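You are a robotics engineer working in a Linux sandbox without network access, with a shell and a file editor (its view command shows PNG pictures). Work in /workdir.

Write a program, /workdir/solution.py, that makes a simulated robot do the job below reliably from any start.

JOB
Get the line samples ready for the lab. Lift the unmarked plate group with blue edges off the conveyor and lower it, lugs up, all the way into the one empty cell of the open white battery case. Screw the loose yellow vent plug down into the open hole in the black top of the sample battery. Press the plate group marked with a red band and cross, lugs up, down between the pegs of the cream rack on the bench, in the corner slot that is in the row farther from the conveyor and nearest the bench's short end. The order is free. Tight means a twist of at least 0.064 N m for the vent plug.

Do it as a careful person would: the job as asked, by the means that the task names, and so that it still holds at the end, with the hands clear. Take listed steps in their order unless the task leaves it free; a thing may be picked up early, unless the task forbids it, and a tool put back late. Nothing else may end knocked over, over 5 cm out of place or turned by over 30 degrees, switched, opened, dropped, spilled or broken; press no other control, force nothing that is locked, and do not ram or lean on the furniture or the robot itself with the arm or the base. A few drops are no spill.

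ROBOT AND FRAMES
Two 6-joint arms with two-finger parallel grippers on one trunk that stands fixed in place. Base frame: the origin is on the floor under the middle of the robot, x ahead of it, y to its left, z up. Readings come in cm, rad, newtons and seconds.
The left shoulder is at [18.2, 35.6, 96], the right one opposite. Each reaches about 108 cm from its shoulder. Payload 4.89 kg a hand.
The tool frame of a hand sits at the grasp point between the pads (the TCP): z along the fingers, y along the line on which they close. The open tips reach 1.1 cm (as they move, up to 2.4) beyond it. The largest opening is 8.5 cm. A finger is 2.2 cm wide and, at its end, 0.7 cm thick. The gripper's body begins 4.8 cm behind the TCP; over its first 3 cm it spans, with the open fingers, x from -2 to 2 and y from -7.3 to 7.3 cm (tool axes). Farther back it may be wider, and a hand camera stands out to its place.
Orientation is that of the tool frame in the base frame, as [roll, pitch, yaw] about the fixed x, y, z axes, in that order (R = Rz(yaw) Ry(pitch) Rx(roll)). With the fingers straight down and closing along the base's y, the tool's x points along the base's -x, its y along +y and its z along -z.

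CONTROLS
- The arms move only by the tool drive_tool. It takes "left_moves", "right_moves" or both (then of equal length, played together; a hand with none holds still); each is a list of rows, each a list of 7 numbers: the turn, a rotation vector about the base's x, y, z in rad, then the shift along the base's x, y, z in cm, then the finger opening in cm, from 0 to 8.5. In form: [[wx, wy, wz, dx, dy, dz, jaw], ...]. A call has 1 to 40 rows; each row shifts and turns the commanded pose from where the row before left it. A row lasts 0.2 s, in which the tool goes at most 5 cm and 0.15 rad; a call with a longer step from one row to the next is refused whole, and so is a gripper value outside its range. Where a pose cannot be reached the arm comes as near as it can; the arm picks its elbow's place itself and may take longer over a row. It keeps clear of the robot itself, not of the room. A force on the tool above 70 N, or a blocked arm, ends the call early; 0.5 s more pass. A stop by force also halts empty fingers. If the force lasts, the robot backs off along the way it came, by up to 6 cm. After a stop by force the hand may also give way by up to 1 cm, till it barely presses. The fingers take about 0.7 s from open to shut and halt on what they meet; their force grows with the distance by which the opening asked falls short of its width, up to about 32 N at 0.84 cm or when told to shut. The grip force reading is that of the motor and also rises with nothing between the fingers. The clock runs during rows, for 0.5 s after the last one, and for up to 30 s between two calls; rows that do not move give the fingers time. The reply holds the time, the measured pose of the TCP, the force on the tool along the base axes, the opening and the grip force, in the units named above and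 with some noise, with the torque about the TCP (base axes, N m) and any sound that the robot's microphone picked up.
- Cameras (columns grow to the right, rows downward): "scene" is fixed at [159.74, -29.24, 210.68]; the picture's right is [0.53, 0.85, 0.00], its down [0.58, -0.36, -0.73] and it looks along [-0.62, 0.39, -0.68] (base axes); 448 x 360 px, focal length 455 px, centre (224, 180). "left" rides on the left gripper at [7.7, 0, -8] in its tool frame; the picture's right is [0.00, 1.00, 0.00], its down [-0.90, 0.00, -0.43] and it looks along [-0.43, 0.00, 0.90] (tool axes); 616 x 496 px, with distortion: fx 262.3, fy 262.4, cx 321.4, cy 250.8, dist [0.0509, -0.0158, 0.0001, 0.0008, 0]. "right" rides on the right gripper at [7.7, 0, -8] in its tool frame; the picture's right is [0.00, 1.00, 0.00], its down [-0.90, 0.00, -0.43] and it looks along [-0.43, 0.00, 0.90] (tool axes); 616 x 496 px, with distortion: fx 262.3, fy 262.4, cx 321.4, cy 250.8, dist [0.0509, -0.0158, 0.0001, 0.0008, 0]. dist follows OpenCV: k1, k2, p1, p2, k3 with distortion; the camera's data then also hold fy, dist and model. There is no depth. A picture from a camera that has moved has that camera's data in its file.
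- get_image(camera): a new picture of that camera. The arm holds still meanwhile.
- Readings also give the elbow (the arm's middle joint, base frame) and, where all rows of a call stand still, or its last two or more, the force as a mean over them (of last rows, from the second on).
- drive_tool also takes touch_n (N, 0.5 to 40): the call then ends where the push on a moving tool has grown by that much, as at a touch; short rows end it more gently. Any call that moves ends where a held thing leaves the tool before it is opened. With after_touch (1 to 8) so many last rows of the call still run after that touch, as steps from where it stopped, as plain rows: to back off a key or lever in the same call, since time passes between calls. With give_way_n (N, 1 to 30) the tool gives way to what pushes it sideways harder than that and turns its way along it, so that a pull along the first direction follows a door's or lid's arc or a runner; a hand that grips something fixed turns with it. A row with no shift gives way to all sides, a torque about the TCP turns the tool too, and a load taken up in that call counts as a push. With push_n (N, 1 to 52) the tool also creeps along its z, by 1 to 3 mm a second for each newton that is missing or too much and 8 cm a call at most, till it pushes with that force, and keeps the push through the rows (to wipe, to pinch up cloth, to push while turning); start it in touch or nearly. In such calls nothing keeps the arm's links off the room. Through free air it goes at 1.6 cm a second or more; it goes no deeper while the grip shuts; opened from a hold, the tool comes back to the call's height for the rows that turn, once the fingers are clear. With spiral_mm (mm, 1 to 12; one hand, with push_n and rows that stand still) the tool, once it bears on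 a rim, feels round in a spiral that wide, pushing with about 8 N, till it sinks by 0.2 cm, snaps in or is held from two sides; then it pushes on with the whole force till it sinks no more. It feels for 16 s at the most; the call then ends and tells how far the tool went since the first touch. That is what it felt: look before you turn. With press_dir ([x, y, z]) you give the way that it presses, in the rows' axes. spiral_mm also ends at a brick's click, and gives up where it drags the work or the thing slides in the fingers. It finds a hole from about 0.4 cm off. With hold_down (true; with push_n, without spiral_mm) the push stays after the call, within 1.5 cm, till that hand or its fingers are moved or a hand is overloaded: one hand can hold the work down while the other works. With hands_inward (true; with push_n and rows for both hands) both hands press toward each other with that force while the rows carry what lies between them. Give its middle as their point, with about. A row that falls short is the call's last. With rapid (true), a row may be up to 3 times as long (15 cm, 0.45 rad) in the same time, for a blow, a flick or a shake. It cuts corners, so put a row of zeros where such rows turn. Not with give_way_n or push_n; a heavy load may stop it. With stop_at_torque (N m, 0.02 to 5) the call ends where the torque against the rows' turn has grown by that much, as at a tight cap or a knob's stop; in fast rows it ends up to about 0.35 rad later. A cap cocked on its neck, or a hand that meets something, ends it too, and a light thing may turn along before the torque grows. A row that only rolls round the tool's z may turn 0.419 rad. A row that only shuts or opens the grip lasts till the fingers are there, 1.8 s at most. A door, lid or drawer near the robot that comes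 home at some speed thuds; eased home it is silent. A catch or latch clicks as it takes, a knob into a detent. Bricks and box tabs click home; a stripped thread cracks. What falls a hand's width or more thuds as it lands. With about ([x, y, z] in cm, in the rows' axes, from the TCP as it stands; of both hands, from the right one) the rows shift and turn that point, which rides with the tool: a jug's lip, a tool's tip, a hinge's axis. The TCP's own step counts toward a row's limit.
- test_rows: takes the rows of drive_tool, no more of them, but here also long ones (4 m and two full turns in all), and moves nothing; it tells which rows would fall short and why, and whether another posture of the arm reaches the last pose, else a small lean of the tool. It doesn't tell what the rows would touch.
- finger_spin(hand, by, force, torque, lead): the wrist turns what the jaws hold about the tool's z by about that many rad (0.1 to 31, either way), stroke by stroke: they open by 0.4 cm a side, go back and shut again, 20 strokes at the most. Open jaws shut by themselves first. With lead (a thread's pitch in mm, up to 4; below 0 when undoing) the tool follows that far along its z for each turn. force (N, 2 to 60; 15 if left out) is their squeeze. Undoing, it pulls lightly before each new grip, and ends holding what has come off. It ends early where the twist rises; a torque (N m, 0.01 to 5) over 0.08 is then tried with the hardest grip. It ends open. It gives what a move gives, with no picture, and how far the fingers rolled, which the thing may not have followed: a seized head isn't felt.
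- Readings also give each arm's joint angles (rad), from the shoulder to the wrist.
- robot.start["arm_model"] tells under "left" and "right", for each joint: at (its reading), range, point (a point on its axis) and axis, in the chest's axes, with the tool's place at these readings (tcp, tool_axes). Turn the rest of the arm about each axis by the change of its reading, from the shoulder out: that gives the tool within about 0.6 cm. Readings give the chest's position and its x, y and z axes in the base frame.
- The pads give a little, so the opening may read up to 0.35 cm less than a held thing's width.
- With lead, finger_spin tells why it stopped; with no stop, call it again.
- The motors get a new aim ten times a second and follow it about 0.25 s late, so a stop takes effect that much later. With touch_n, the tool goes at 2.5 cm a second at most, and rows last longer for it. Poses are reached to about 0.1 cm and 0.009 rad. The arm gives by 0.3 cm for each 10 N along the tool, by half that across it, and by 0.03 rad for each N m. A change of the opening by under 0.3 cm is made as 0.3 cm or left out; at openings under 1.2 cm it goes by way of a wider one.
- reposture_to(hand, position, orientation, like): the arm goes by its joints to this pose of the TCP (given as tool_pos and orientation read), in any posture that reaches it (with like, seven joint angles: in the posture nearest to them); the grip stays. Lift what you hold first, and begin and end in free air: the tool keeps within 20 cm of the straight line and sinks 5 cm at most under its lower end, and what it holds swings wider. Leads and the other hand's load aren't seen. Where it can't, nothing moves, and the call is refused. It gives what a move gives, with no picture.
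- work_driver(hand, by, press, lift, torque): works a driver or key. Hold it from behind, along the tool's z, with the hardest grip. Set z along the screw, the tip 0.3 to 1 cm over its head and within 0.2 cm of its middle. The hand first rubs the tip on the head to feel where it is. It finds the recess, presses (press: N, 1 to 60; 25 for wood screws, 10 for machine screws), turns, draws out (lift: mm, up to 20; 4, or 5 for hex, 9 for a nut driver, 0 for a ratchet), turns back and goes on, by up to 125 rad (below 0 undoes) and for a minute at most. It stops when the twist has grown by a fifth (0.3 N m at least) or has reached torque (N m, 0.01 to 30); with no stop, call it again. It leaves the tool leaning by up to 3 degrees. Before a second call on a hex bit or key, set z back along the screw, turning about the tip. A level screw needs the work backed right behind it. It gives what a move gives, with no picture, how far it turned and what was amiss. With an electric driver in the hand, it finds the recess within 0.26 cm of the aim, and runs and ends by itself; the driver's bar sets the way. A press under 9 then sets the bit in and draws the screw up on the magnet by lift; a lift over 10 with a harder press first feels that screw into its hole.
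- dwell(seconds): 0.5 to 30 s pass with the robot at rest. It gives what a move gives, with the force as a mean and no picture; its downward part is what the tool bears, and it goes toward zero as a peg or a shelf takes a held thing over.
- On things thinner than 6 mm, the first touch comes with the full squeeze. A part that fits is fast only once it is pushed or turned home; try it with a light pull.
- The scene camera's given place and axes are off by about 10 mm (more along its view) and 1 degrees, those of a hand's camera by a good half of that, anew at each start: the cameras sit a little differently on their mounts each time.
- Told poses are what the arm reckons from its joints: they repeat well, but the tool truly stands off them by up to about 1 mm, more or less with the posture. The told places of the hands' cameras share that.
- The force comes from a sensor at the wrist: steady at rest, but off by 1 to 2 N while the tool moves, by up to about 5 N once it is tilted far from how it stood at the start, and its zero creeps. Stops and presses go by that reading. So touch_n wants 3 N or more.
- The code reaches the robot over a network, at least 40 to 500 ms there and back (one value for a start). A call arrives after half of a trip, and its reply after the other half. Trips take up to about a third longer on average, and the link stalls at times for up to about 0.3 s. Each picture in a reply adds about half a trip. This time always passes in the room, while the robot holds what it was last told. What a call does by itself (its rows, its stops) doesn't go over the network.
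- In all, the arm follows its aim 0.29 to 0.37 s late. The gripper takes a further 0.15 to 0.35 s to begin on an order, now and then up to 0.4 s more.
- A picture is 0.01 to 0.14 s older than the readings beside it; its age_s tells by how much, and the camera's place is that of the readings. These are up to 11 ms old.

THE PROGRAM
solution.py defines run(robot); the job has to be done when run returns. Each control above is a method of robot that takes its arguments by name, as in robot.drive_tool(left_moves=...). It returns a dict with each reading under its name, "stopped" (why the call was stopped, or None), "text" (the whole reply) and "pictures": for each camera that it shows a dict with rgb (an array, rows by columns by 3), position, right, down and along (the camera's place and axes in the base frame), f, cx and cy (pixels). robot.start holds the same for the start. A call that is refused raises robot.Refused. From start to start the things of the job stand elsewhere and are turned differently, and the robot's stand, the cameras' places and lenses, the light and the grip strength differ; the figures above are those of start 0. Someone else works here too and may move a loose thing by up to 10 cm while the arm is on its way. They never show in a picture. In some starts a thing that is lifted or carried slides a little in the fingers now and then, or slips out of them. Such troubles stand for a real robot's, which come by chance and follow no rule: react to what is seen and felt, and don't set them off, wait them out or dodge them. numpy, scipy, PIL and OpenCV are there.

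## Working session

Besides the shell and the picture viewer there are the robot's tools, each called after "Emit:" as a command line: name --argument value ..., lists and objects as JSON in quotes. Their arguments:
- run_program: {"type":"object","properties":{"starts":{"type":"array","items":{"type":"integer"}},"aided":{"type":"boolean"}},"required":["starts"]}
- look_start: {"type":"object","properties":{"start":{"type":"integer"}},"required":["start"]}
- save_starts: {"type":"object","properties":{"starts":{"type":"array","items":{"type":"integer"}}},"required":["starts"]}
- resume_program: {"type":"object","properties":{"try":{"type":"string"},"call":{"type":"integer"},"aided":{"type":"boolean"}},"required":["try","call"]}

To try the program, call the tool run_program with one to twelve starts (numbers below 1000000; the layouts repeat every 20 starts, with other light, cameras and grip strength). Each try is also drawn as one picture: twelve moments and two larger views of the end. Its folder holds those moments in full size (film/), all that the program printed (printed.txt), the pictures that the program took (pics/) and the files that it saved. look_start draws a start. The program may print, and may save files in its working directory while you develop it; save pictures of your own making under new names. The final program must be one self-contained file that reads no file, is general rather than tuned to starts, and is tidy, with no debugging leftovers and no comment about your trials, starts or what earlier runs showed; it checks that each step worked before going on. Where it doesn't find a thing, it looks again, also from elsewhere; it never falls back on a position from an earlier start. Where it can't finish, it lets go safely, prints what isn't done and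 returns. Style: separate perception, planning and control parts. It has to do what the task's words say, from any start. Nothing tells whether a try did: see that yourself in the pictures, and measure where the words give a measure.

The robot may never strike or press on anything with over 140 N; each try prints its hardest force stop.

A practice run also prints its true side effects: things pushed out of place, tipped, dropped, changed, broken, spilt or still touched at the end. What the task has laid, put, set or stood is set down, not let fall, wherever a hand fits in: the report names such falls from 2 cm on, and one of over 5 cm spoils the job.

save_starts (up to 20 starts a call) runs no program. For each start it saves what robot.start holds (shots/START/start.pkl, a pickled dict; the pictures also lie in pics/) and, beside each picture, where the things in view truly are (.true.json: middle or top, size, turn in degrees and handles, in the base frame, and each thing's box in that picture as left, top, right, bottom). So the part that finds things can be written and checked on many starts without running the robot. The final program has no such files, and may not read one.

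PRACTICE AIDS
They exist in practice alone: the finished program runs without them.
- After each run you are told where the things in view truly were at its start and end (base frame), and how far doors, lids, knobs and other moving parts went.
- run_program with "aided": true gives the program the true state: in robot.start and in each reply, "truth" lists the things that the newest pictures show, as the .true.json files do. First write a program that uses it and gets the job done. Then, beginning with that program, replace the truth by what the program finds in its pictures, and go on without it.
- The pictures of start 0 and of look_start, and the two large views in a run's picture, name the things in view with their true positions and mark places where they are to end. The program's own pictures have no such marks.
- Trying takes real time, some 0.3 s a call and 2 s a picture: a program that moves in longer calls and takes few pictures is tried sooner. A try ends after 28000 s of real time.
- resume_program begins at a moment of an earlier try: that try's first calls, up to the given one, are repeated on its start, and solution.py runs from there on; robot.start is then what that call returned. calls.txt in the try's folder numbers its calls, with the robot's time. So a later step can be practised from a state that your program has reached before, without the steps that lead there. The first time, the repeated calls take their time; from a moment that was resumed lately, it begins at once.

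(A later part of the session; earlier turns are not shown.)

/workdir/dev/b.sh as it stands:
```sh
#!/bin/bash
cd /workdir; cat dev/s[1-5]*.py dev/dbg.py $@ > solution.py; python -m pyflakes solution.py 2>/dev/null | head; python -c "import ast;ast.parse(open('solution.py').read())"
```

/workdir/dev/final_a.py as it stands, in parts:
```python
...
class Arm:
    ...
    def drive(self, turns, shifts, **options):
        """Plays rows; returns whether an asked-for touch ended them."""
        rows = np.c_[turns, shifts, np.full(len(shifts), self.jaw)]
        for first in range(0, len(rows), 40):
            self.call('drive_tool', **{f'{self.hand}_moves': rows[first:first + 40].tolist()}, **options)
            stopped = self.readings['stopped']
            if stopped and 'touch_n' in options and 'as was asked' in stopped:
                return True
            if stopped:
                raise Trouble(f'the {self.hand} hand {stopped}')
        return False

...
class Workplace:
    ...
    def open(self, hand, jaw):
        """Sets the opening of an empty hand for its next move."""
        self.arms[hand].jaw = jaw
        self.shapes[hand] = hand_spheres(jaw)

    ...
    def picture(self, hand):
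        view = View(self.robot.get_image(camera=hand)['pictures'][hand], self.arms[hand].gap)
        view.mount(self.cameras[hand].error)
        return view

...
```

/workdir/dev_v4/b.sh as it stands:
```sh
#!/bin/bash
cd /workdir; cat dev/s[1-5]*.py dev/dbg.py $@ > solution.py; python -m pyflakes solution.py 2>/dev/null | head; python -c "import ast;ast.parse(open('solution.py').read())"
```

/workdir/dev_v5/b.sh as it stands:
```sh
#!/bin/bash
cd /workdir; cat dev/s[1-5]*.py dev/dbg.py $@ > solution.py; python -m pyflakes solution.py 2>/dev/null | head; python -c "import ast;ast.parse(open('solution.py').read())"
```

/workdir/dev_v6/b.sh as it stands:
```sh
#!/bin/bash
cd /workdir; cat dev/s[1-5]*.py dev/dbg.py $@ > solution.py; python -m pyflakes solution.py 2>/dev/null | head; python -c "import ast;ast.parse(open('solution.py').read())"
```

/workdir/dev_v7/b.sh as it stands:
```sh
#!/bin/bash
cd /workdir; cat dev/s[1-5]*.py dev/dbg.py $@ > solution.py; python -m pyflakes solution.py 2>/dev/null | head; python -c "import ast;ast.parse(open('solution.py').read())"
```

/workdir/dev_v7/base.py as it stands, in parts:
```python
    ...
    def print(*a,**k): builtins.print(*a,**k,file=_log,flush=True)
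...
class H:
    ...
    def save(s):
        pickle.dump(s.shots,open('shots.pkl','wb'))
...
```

Emit:
run_program --starts '[100,101,102,103,104,105,106,107,108,109,110,111]'

```text
start 100: the program ran to its end; ended at 329 s after 148 calls; force stops 0; side effects: none; picture: runs/036_start100/film.png
truly, at the start (base frame, cm): plate group middle [107.5, 61.2, 99.5], turned 45.0 degrees; dry sample battery middle [80.9, -18.7, 99.6], turned 54.0 degrees; red-crossed plate group middle [42.5, 4.3, 97.5], turned 45.0 degrees; fourth rack slot top [82.7, 5.6, 90.8], turned 45.0 degrees; vent plug middle [70.4, -13.8, 108.2], turned 54.0 degrees; vent plug middle [74.1, -16.5, 108.2], turned 54.0 degrees; white plate group middle [60.7, 12.6, 97.9], turned 135.0 degrees; vent plug middle [62.9, 2.1, 90.8], turned 45.0 degrees; vent plug middle [77.8, -19.1, 108.2], turned 54.0 degrees; white plate group middle [63.9, 15.8, 97.9], turned 135.0 degrees
truly, at the end (base frame, cm): plate group middle [70.3, 22.3, 97.9], turned -45.0 degrees; dry sample battery middle [80.9, -18.7, 99.6], turned 54.0 degrees; red-crossed plate group middle [82.7, 5.5, 98.3], turned 45.0 degrees; fourth rack slot top [82.7, 5.6, 90.8], turned 45.0 degrees
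truly, parts that move: top bench drawer slides from 0 (shut) to 380 (open) mm: 0 at the start, 0 to 0 on the way, 0 at the end; slat belt slides from 0 (shut) to 520 (open) mm: -0 at the start, -0 to -0 on the way, -0 at the end; tamper foot slides from 0 (shut) to 28 (open) mm: -0 at the start, -0 to -0 on the way, -0 at the end
The job is done.

start 101: the program ran to its end; ended at 355 s after 152 calls; force stops 0; side effects: none; picture: runs/036_start101/film.png
truly, at the start (base frame, cm): plate group middle [107.5, 54.1, 99.5], turned 45.0 degrees; dry sample battery middle [70.9, -23.1, 99.6], turned 89.0 degrees; red-crossed plate group middle [43.6, -1.7, 97.5], turned 45.0 degrees; fourth rack slot top [82.7, -1.4, 90.8], turned 45.0 degrees; vent plug middle [59.5, -25.1, 108.2], turned 89.0 degrees; vent plug middle [64.1, -25.2, 108.2], turned 89.0 degrees; vent plug middle [68.6, -25.3, 108.2], turned 89.0 degrees; vent plug middle [73.2, -25.4, 108.2], turned 89.0 degrees; white plate group middle [61.7, 6.6, 97.9], turned 135.0 degrees; vent plug middle [77.7, -25.5, 108.2], turned 89.0 degrees; vent plug middle [62.9, -5.0, 90.8], turned 45.0 degrees; white plate group middle [64.9, 9.8, 97.9], turned 135.0 degrees; white plate group middle [68.1, 13.0, 97.9], turned 135.0 degrees
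truly, at the end (base frame, cm): plate group middle [71.2, 16.2, 97.9], turned -45.0 degrees; dry sample battery middle [70.9, -23.2, 99.6], turned 89.0 degrees; red-crossed plate group middle [82.6, -1.5, 98.3], turned 45.0 degrees; fourth rack slot top [82.7, -1.4, 90.8], turned 45.0 degrees; vent plug middle [59.5, -25.1, 108.2], turned 89.0 degrees; vent plug middle [64.0, -25.2, 108.2], turned 89.0 degrees; vent plug middle [68.6, -25.3, 108.2], turned 89.0 degrees; vent plug middle [73.1, -25.4, 108.2], turned 89.0 degrees
truly, parts that move: tamper foot slides from 0 (shut) to 28 (open) mm: -0 at the start, -0 to -0 on the way, -0 at the end; slat belt slides from 0 (shut) to 520 (open) mm: -0 at the start, -0 to -0 on the way, -0 at the end; top bench drawer slides from 0 (shut) to 380 (open) mm: 0 at the start, 0 to 0 on the way, 0 at the end
The job is done.

start 102: the program ran to its end; ended at 426 s after 178 calls; force stops 0; side effects: none; picture: runs/036_start102/film.png
truly, at the start (base frame, cm): plate group middle [107.5, 54.1, 99.5], turned 45.0 degrees; dry sample battery middle [93.0, -37.3, 99.6], turned -142.0 degrees; red-crossed plate group middle [48.4, -1.8, 97.5], turned 45.0 degrees; fourth rack slot top [82.7, -1.4, 90.8], turned 45.0 degrees
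truly, at the end (base frame, cm): plate group middle [76.1, 16.1, 97.9], turned -45.0 degrees; dry sample battery middle [93.0, -37.3, 99.6], turned -142.0 degrees; red-crossed plate group middle [82.5, -1.6, 98.3], turned 45.0 degrees; fourth rack slot top [82.7, -1.4, 90.8], turned 45.0 degrees
truly, parts that move: tamper foot slides from 0 (shut) to 28 (open) mm: -0 at the start, -0 to -0 on the way, -0 at the end; slat belt slides from 0 (shut) to 520 (open) mm: -0 at the start, -0 to -0 on the way, 0 at the end; top bench drawer slides from 0 (shut) to 380 (open) mm: 0 at the start, 0 to 0 on the way, 0 at the end
Trying to press the red-marked plate group into the rack: the group met a peg on its way to the slot.
The job is done.

start 103: the program ran to its end; ended at 325 s after 148 calls; force stops 0; side effects: none; picture: runs/036_start103/film.png
truly, at the start (base frame, cm): plate group middle [100.4, 61.2, 99.5], turned 45.0 degrees; dry sample battery middle [70.5, -19.2, 99.6], turned -105.0 degrees; red-crossed plate group middle [36.5, 5.4, 97.5], turned 45.0 degrees; fourth rack slot top [75.7, 5.6, 90.8], turned 45.0 degrees; vent plug middle [64.5, -15.3, 108.2], turned -105.0 degrees; vent plug middle [68.9, -16.5, 108.2], turned -105.0 degrees; vent plug middle [73.3, -17.7, 108.2], turned -105.0 degrees; white plate group middle [54.7, 13.6, 97.9], turned 135.0 degrees; vent plug middle [55.9, 2.1, 90.8], turned 45.0 degrees
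truly, at the end (base frame, cm): plate group middle [64.1, 23.2, 97.9], turned -45.0 degrees; dry sample battery middle [70.5, -19.2, 99.6], turned -105.0 degrees; red-crossed plate group middle [75.6, 5.5, 98.3], turned 45.0 degrees; fourth rack slot top [75.7, 5.6, 90.8], turned 45.0 degrees; vent plug middle [60.1, -14.0, 108.2], turned 60.0 degrees; vent plug middle [64.5, -15.2, 108.2], turned -105.0 degrees; vent plug middle [68.9, -16.4, 108.2], turned -105.0 degrees
truly, parts that move: top bench drawer slides from 0 (shut) to 380 (open) mm: 0 at the start, 0 to 0 on the way, 0 at the end; slat belt slides from 0 (shut) to 520 (open) mm: -0 at the start, -0 to -0 on the way, 0 at the end; tamper foot slides from 0 (shut) to 28 (open) mm: -0 at the start, -0 to -0 on the way, -0 at the end
The job is done.

start 104: the program ran to its end; ended at 358 s after 153 calls; force stops 0; side effects: none; picture: runs/036_start104/film.png
truly, at the start (base frame, cm): plate group middle [107.5, 54.1, 99.5], turned 45.0 degrees; dry sample battery middle [81.3, -21.9, 99.6], turned 44.0 degrees; red-crossed plate group middle [42.1, 4.5, 97.5], turned 45.0 degrees; fourth rack slot top [82.7, -1.4, 90.8], turned 45.0 degrees; vent plug middle [71.8, -15.3, 108.2], turned 44.0 degrees; vent plug middle [75.0, -18.6, 108.2], turned 44.0 degrees
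truly, at the end (base frame, cm): plate group middle [69.8, 22.4, 97.9], turned -45.0 degrees; dry sample battery middle [81.3, -21.9, 99.6], turned 44.0 degrees; red-crossed plate group middle [82.8, -1.7, 98.3], turned -135.0 degrees; fourth rack slot top [82.7, -1.4, 90.8], turned 45.0 degrees
truly, parts that move: tamper foot slides from 0 (shut) to 28 (open) mm: -0 at the start, -0 to -0 on the way, -0 at the end; slat belt slides from 0 (shut) to 520 (open) mm: -0 at the start, -0 to -0 on the way, 0 at the end; top bench drawer slides from 0 (shut) to 380 (open) mm: 0 at the start, 0 to 0 on the way, 0 at the end
The job is done.

start 105: the program ran to its end; ended at 348 s after 155 calls; force stops 0; side effects: none; picture: runs/036_start105/film.png
truly, at the start (base frame, cm): plate group middle [107.5, 54.1, 99.5], turned 45.0 degrees; dry sample battery middle [94.6, -35.5, 99.6], turned 54.0 degrees; red-crossed plate group middle [49.1, 3.9, 97.5], turned 45.0 degrees; fourth rack slot top [82.7, -1.4, 90.8], turned 45.0 degrees
truly, at the end (base frame, cm): plate group middle [76.9, 21.8, 97.9], turned -45.0 degrees; dry sample battery middle [94.6, -35.5, 99.6], turned 54.0 degrees; red-crossed plate group middle [82.7, -1.5, 98.3], turned 45.0 degrees; fourth rack slot top [82.7, -1.4, 90.8], turned 45.0 degrees
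truly, parts that move: tamper foot slides from 0 (shut) to 28 (open) mm: -0 at the start, -0 to -0 on the way, -0 at the end; slat belt slides from 0 (shut) to 520 (open) mm: -0 at the start, -0 to -0 on the way, 0 at the end; gauge jaw slides from 27 (shut) to 0 (open) mm: 0 at the start, 0 to 0 on the way, 0 at the end
The job is done.

start 106: the program ran to its end; ended at 342 s after 148 calls; force stops 0; side effects: none; picture: runs/036_start106/film.png
truly, at the start (base frame, cm): plate group middle [104.0, 57.7, 99.5], turned 45.0 degrees; dry sample battery middle [81.0, -21.6, 99.6], turned -134.0 degrees; red-crossed plate group middle [39.7, 1.6, 97.5], turned 45.0 degrees; fourth rack slot top [79.2, 2.1, 90.8], turned 45.0 degrees; white plate group middle [57.9, 9.8, 97.9], turned 135.0 degrees; vent plug middle [59.4, -1.4, 90.8], turned 45.0 degrees; white plate group middle [61.1, 13.0, 97.9], turned 135.0 degrees; vent plug middle [77.7, -15.3, 108.2], turned -134.0 degrees
truly, at the end (base frame, cm): plate group middle [67.5, 19.5, 97.9], turned -45.0 degrees; dry sample battery middle [81.1, -21.6, 99.6], turned -134.0 degrees; red-crossed plate group middle [79.1, 2.1, 98.3], turned 45.0 degrees; fourth rack slot top [79.2, 2.1, 90.8], turned 45.0 degrees
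truly, parts that move: tamper foot slides from 0 (shut) to 28 (open) mm: -0 at the start, -0 to -0 on the way, -0 at the end; slat belt slides from 0 (shut) to 520 (open) mm: -0 at the start, -0 to -0 on the way, -0 at the end; top bench drawer slides from 0 (shut) to 380 (open) mm: 0 at the start, 0 to 0 on the way, 0 at the end
The job is done.

start 107: the program ran to its end; ended at 638 s after 265 calls; force stops 0; side effects: none; picture: runs/036_start107/film.png
truly, at the start (base frame, cm): plate group middle [111.0, 50.6, 99.5], turned 45.0 degrees; dry sample battery middle [89.9, -45.8, 99.6], turned -140.0 degrees; red-crossed plate group middle [51.6, -5.0, 97.5], turned 45.0 degrees; fourth rack slot top [86.3, -5.0, 90.8], turned 45.0 degrees
truly, at the end (base frame, cm): plate group middle [79.2, 12.9, 97.9], turned -45.0 degrees; dry sample battery middle [89.9, -45.8, 99.6], turned -141.0 degrees; red-crossed plate group middle [86.2, -5.0, 98.3], turned 46.0 degrees; fourth rack slot top [86.3, -5.0, 90.8], turned 45.0 degrees
truly, parts that move: tamper foot slides from 0 (shut) to 28 (open) mm: -0 at the start, -0 to -0 on the way, -0 at the end; slat belt slides from 0 (shut) to 520 (open) mm: -0 at the start, -0 to -0 on the way, -0 at the end; top bench drawer slides from 0 (shut) to 380 (open) mm: 0 at the start, 0 to 0 on the way, 0 at the end; middle bench drawer slides from 0 (shut) to 380 (open) mm: 0 at the start, 0 to 0 on the way, 0 at the end
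Trying to screw the vent plug into the sample battery: the right hand stopped in row 14 (right hand): the held thing left the tool; the commanded pose is now the measured one.
Trying to screw the vent plug into the sample battery: the right hand stopped in row 11 (right hand): the held thing left the tool; the commanded pose is now the measured one.
The job is done.

start 108: the program ran to its end; ended at 327 s after 144 calls; force stops 0; side effects: none; picture: runs/036_start108/film.png
truly, at the start (base frame, cm): plate group middle [100.4, 61.2, 99.5], turned 45.0 degrees; dry sample battery middle [65.8, -20.5, 99.6], turned -88.0 degrees; red-crossed plate group middle [35.1, 4.0, 97.5], turned 45.0 degrees; fourth rack slot top [75.7, 5.6, 90.8], turned 45.0 degrees; vent plug middle [58.8, -18.6, 108.2], turned -88.0 degrees; vent plug middle [63.4, -18.4, 108.2], turned -88.0 degrees; vent plug middle [67.9, -18.2, 108.2], turned -88.0 degrees; white plate group middle [53.2, 12.2, 97.9], turned 135.0 degrees; vent plug middle [72.5, -18.0, 108.2], turned -88.0 degrees; vent plug middle [55.9, 2.1, 90.8], turned 45.0 degrees; white plate group middle [56.4, 15.4, 97.9], turned 135.0 degrees; vent plug middle [77.0, -17.8, 108.2], turned -88.0 degrees; white plate group middle [59.6, 18.6, 97.9], turned 135.0 degrees
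truly, at the end (base frame, cm): plate group middle [62.7, 21.8, 97.9], turned -45.0 degrees; dry sample battery middle [65.8, -20.5, 99.6], turned -88.0 degrees; red-crossed plate group middle [75.5, 5.4, 98.3], turned 45.0 degrees; fourth rack slot top [75.7, 5.6, 90.8], turned 45.0 degrees; vent plug middle [54.3, -18.8, 108.2], turned 95.0 degrees; vent plug middle [58.8, -18.6, 108.2], turned -88.0 degrees; vent plug middle [63.4, -18.4, 108.2], turned -88.0 degrees; vent plug middle [67.9, -18.2, 108.2], turned -88.0 degrees
truly, parts that move: top bench drawer slides from 0 (shut) to 380 (open) mm: 0 at the start, 0 to 0 on the way, 0 at the end; slat belt slides from 0 (shut) to 520 (open) mm: -0 at the start, -0 to -0 on the way, -0 at the end; tamper foot slides from 0 (shut) to 28 (open) mm: -0 at the start, -0 to -0 on the way, -0 at the end
The job is done.

start 109: the program ran to its end; ended at 701 s after 282 calls; force stops 0; side effects: none; picture: runs/036_start109/film.png
truly, at the start (base frame, cm): plate group middle [111.0, 50.6, 99.5], turned 45.0 degrees; dry sample battery middle [76.9, -25.9, 99.6], turned 54.0 degrees; red-crossed plate group middle [46.7, -5.7, 97.5], turned 45.0 degrees; fourth rack slot top [86.3, -5.0, 90.8], turned 45.0 degrees; vent plug middle [66.4, -21.0, 108.2], turned 54.0 degrees; vent plug middle [70.1, -23.7, 108.2], turned 54.0 degrees; white plate group middle [64.8, 2.6, 97.9], turned 135.0 degrees; vent plug middle [73.8, -26.4, 108.2], turned 54.0 degrees
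truly, at the end (base frame, cm): plate group middle [74.4, 12.3, 97.9], turned -45.0 degrees; dry sample battery middle [76.9, -25.9, 99.6], turned 54.0 degrees; red-crossed plate group middle [80.7, 2.4, 97.6], turned 42.0 degrees; fourth rack slot top [86.3, -5.0, 90.8], turned 45.0 degrees; vent plug middle [66.4, -21.0, 108.2], turned 54.0 degrees; vent plug middle [70.1, -23.7, 108.2], turned 54.0 degrees; vent plug middle [73.8, -26.4, 108.2], turned 54.0 degrees
truly, parts that move: tamper foot slides from 0 (shut) to 28 (open) mm: -0 at the start, -0 to -0 on the way, -0 at the end; slat belt slides from 0 (shut) to 520 (open) mm: -0 at the start, -0 to -0 on the way, -0 at the end; top bench drawer slides from 0 (shut) to 380 (open) mm: 0 at the start, 0 to 0 on the way, 0 at the end
Trying to press the red-marked plate group into the rack: the right hand fell 0.4 cm short of its aim.
Trying to press the red-marked plate group into the rack: the group does not show at the bottom of its slot.
Trying to press the red-marked plate group into the rack: no grip reaches the red-marked plate group as it stands or lies.
Trying to press the red-marked plate group into the rack: no grip reaches the red-marked plate group as it stands or lies.
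Trying to press the red-marked plate group into the rack: no grip reaches the red-marked plate group as it stands or lies.
Trying to lower the blue-edged plate group into the case: the left hand stopped in row 9 (left hand): the held thing left the tool; the commanded pose is now the measured one.
Trying to press the red-marked plate group into the rack: no grip reaches the red-marked plate group as it stands or lies.
Trying to press the red-marked plate group into the rack: no grip reaches the red-marked plate group as it stands or lies.
Trying to press the red-marked plate group into the rack: no grip reaches the red-marked plate group as it stands or lies.
Trying to press the red-marked plate group into the rack: no grip reaches the red-marked plate group as it stands or lies.
Trying to press the red-marked plate group into the rack: no grip reaches the red-marked plate group as it stands or lies.
Not done: press the red-marked plate group into the rack.

start 110: the program ran to its end; ended at 322 s after 147 calls; force stops 0; side effects: none; picture: runs/036_start110/film.png
truly, at the start (base frame, cm): plate group middle [107.5, 54.1, 99.5], turned 45.0 degrees; dry sample battery middle [69.6, -28.7, 99.6], turned -126.0 degrees; red-crossed plate group middle [43.4, 3.2, 97.5], turned 45.0 degrees; fourth rack slot top [82.7, -1.4, 90.8], turned 45.0 degrees; vent plug middle [65.4, -22.9, 108.2], turned -126.0 degrees; vent plug middle [69.1, -25.5, 108.2], turned -126.0 degrees
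truly, at the end (base frame, cm): plate group middle [71.0, 21.1, 97.9], turned -45.0 degrees; dry sample battery middle [69.6, -28.7, 99.6], turned -126.0 degrees; red-crossed plate group middle [82.6, -1.6, 98.3], turned 45.0 degrees; fourth rack slot top [82.7, -1.4, 90.8], turned 45.0 degrees; vent plug middle [61.7, -20.3, 108.2], turned 74.0 degrees; vent plug middle [65.4, -22.9, 108.2], turned -126.0 degrees; vent plug middle [69.1, -25.5, 108.2], turned -126.0 degrees; vent plug middle [72.8, -28.2, 108.2], turned -126.0 degrees; vent plug middle [76.5, -30.8, 108.2], turned -126.0 degrees
truly, parts that move: tamper foot slides from 0 (shut) to 28 (open) mm: -0 at the start, -0 to -0 on the way, -0 at the end; slat belt slides from 0 (shut) to 520 (open) mm: -0 at the start, -0 to -0 on the way, -0 at the end
The job is done.

start 111: the program ran to its end; ended at 462 s after 197 calls; force stops 0; side effects: none; picture: runs/036_start111/film.png
truly, at the start (base frame, cm): plate group middle [107.5, 54.1, 99.5], turned 45.0 degrees; dry sample battery middle [82.9, -34.9, 99.6], turned -136.0 degrees; red-crossed plate group middle [43.7, -1.6, 97.5], turned 45.0 degrees; fourth rack slot top [82.7, -1.4, 90.8], turned 45.0 degrees
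truly, at the end (base frame, cm): plate group middle [71.4, 16.3, 97.9], turned -45.0 degrees; dry sample battery middle [82.9, -34.9, 99.6], turned -136.0 degrees; red-crossed plate group middle [82.7, -1.4, 98.3], turned 45.0 degrees; fourth rack slot top [82.7, -1.4, 90.8], turned 45.0 degrees
truly, parts that move: tamper foot slides from 0 (shut) to 28 (open) mm: -0 at the start, -0 to -0 on the way, -0 at the end; slat belt slides from 0 (shut) to 520 (open) mm: -0 at the start, -0 to -0 on the way, -0 at the end; top bench drawer slides from 0 (shut) to 380 (open) mm: 0 at the start, 0 to 0 on the way, 0 at the end
Trying to press the red-marked plate group into the rack: the right hand stopped in row 10 (right hand): the held thing left the tool; the commanded pose is now the measured one.
Trying to lower the blue-edged plate group into the case: the left hand stopped in row 10 (left hand): the held thing left the tool; the commanded pose is now the measured one.
The job is done.
```

View /workdir/runs/036_start109/film.png

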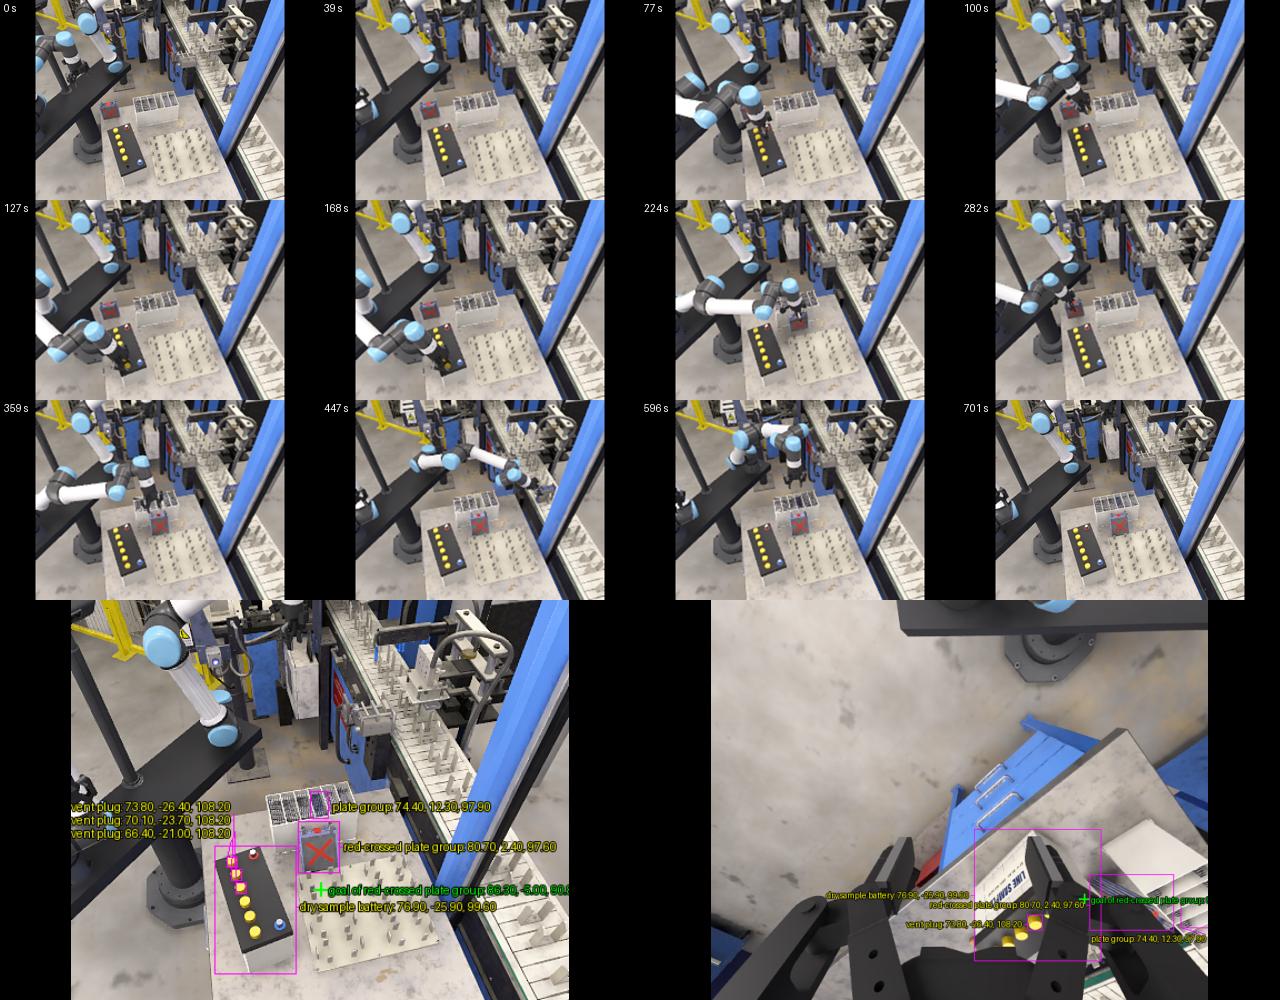

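```bash
cd /workdir; ls runs/036_start109; ls runs/036_start109/pics | head -70 | tr '\n' ' '; sed -n 78,135p runs/036_start109/calls.txt | tr '\n' ';' | sed 's/drive_tool/d/g; s/get_image/IMG/g'
```

```text
calls.txt
film
film.png
pics
printed.txt
solution.py
000_left.json 000_left.png 000_right.json 000_right.png 000_scene.json 000_scene.png 003_right.json 003_right.png 006_right.json 006_right.png 008_right.json 008_right.png 011_right.json 011_right.png 013_right.json 013_right.png 016_right.json 016_right.png 020_left.json 020_left.png 023_left.json 023_left.png 025_left.json 025_left.png 028_left.json 028_left.png 030_left.json 030_left.png 033_left.json 033_left.png 037_right.json 037_right.png 040_right.json 040_right.png 042_right.json 042_right.png 045_right.json 045_right.png 049_right.json 049_right.png 059_right.json 059_right.png 093_right.json 093_right.png 095_right.json 095_right.png 098_right.json 098_right.png 100_right.json 100_right.png 102_right.json 102_right.png 105_right.json 105_right.png 107_right.json 107_right.png 115_right.json 115_right.png 140_right.json 140_right.png 142_right.json 142_right.png 144_right.json 144_right.png 146_right.json 146_right.png 148_right.json 148_right.png 156_right.json 156_right.png 78 196.0 s d;79 196.3 s IMG;80 199.4 s d;81 199.7 s IMG;82 202.2 s d;83 202.4 s IMG;84 206.8 s d;85 209.1 s d;86 212.0 s d;87 217.0 s d;88 219.3 s d;89 221.7 s d;90 222.0 s IMG;91 224.2 s d;92 225.4 s d;93 229.1 s d;94 230.3 s d;95 231.4 s d;96 232.8 s d;97 234.1 s d;98 235.4 s d;99 236.5 s d;100 237.7 s d;101 239.4 s d;102 240.7 s d;103 244.9 s d;104 249.0 s d;105 250.7 s d;106 255.2 s d;107 257.4 s d;108 259.6 s d;109 261.3 s d;110 264.1 s d;111 264.4 s IMG;112 267.5 s d;113 267.7 s IMG;114 271.6 s d;115 271.9 s IMG;116 275.0 s d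;117 275.3 s IMG;118 277.3 s d;119 277.5 s IMG;120 281.9 s d;121 284.3 s d;122 287.2 s d;123 291.5 s d;124 293.8 s d;125 296.1 s d;126 296.4 s IMG;127 298.2 s d;128 300.4 s d;129 303.3 s d;130 304.4 s d;131 307.3 s d;132 310.0 s d;133 312.6 s d;134 314.9 s d;135 317.5 s d;
```

```bash
cd /workdir; dev/b.sh; python - <<'E'
from PIL import Image
import glob
fs=sorted(glob.glob('runs/036_start109/pics/*_right.png'))
print([f[-13:-10] for f in fs])
sel=[fs[i] for i in (20,21,22,23,24,25)]
W=Image.new('RGB',(616*3,496*2))
for k,f in enumerate(sel): W.paste(Image.open(f),(616*(k%3),496*(k//3)))
W.resize((1386,744)).save('v/a.png'); print(sel)
E
```

```text
['000', '003', '006', '008', '011', '013', '016', '037', '040', '042', '045', '049', '059', '093', '095', '098', '100', '102', '105', '107', '115', '140', '142', '144', '146', '148', '156', '168', '170', '172', '174', '176', '179', '181', '186', '188', '193', '195', '200', '202', '263', '265', '296', '298', '303', '305', '309', '311', '316', '318', '322', '324']
['runs/036_start109/pics/115_right.png', 'runs/036_start109/pics/140_right.png', 'runs/036_start109/pics/142_right.png', 'runs/036_start109/pics/144_right.png', 'runs/036_start109/pics/146_right.png', 'runs/036_start109/pics/148_right.png']
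```

Emit:
run_program --starts '[109,102,107]' --aided true

```text
start 109: the program ran to its end; ended at 2295 s after 847 calls; force stops 0; side effects: none; picture: runs/037_start109/film.png
truly, at the start (base frame, cm): plate group middle [111.0, 50.6, 99.5], turned 45.0 degrees; dry sample battery middle [76.9, -25.9, 99.6], turned 54.0 degrees; red-crossed plate group middle [46.7, -5.7, 97.5], turned 45.0 degrees; fourth rack slot top [86.3, -5.0, 90.8], turned 45.0 degrees; vent plug middle [66.4, -21.0, 108.2], turned 54.0 degrees; vent plug middle [70.1, -23.7, 108.2], turned 54.0 degrees; white plate group middle [64.8, 2.6, 97.9], turned 135.0 degrees; vent plug middle [73.8, -26.4, 108.2], turned 54.0 degrees
truly, at the end (base frame, cm): plate group middle [74.2, 12.5, 97.9], turned -45.0 degrees; dry sample battery middle [76.9, -25.9, 99.6], turned 54.0 degrees; red-crossed plate group middle [82.1, 0.4, 95.1], turned -133.0 degrees; fourth rack slot top [86.3, -5.0, 90.8], turned 45.0 degrees; vent plug middle [66.4, -21.0, 108.2], turned 54.0 degrees; vent plug middle [70.1, -23.7, 108.2], turned 54.0 degrees; vent plug middle [73.8, -26.4, 108.2], turned 54.0 degrees
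truly, parts that move: tamper foot slides from 0 (shut) to 28 (open) mm: -0 at the start, -0 to -0 on the way, -0 at the end; slat belt slides from 0 (shut) to 520 (open) mm: -0 at the start, -0 to -0 on the way, 0 at the end; top bench drawer slides from 0 (shut) to 380 (open) mm: 0 at the start, 0 to 0 on the way, 0 at the end
Trying to screw the vent plug into the sample battery: the right hand stopped in row 4 (right hand): the held thing left the tool; the commanded pose is now the measured one.
Trying to screw the vent plug into the sample battery: no grip reaches the loose vent plug as it stands or lies.
Trying to press the red-marked plate group into the rack: the right hand fell 0.6 cm short of its aim.
Trying to press the red-marked plate group into the rack: the right hand stopped in row 6 (right hand): the held thing left the tool; the commanded pose is now the measured one.
Trying to press the red-marked plate group into the rack: the red-marked plate group does not show in the hand as it should.
Trying to put the red-marked plate group back: the right hand stopped in row 19 (right hand): the held thing left the tool; the commanded pose is now the measured one.
Trying to press the red-marked plate group into the rack: the red-marked plate group does not go in.
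Trying to put the red-marked plate group back: the right hand stopped in row 6 (right hand): the held thing left the tool; the commanded pose is now the measured one.
Trying to press the red-marked plate group into the rack: the red-marked plate group was not found.
Trying to press the red-marked plate group into the rack: the red-marked plate group was not found.
Trying to press the red-marked plate group into the rack: the red-marked plate group was not found.
Trying to press the red-marked plate group into the rack: the red-marked plate group was not found.
Trying to press the red-marked plate group into the rack: the red-marked plate group was not found.
Trying to press the red-marked plate group into the rack: the red-marked plate group was not found.
Not done: press the red-marked plate group into the rack.

start 102: the program ran to its end; ended at 525 s after 204 calls; force stops 0; side effects: none; picture: runs/037_start102/film.png
truly, at the start (base frame, cm): plate group middle [107.5, 54.1, 99.5], turned 45.0 degrees; dry sample battery middle [93.0, -37.3, 99.6], turned -142.0 degrees; red-crossed plate group middle [48.4, -1.8, 97.5], turned 45.0 degrees; fourth rack slot top [82.7, -1.4, 90.8], turned 45.0 degrees
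truly, at the end (base frame, cm): plate group middle [76.1, 16.1, 97.9], turned -45.0 degrees; dry sample battery middle [93.0, -37.3, 99.6], turned -142.0 degrees; red-crossed plate group middle [82.6, -1.5, 98.3], turned 45.0 degrees; fourth rack slot top [82.7, -1.4, 90.8], turned 45.0 degrees
truly, parts that move: tamper foot slides from 0 (shut) to 28 (open) mm: -0 at the start, -0 to -0 on the way, -0 at the end; slat belt slides from 0 (shut) to 520 (open) mm: -0 at the start, -0 to -0 on the way, 0 at the end; top bench drawer slides from 0 (shut) to 380 (open) mm: 0 at the start, 0 to 0 on the way, 0 at the end
Trying to press the red-marked plate group into the rack: the right hand stopped in row 8 (right hand): the held thing left the tool; the commanded pose is now the measured one.
Trying to press the red-marked plate group into the rack: the right hand stopped in row 5 (right hand): the held thing left the tool; the commanded pose is now the measured one.
Trying to put the red-marked plate group back: the right hand stopped in row 1 (right hand): the held thing left the tool; the commanded pose is now the measured one.
The job is done.

start 107: the program ran to its end; ended at 383 s after 161 calls; force stops 0; side effects: none; picture: runs/037_start107/film.png
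truly, at the start (base frame, cm): plate group middle [111.0, 50.6, 99.5], turned 45.0 degrees; dry sample battery middle [89.9, -45.8, 99.6], turned -140.0 degrees; red-crossed plate group middle [51.6, -5.0, 97.5], turned 45.0 degrees; fourth rack slot top [86.3, -5.0, 90.8], turned 45.0 degrees
truly, at the end (base frame, cm): plate group middle [79.3, 12.9, 97.9], turned -45.0 degrees; dry sample battery middle [89.9, -45.8, 99.6], turned -140.0 degrees; red-crossed plate group middle [86.1, -5.1, 98.3], turned 45.0 degrees; fourth rack slot top [86.3, -5.0, 90.8], turned 45.0 degrees
truly, parts that move: tamper foot slides from 0 (shut) to 28 (open) mm: -0 at the start, -0 to -0 on the way, -0 at the end; slat belt slides from 0 (shut) to 520 (open) mm: -0 at the start, -0 to -0 on the way, -0 at the end; top bench drawer slides from 0 (shut) to 380 (open) mm: 0 at the start, 0 to 0 on the way, 0 at the end
The job is done.
```

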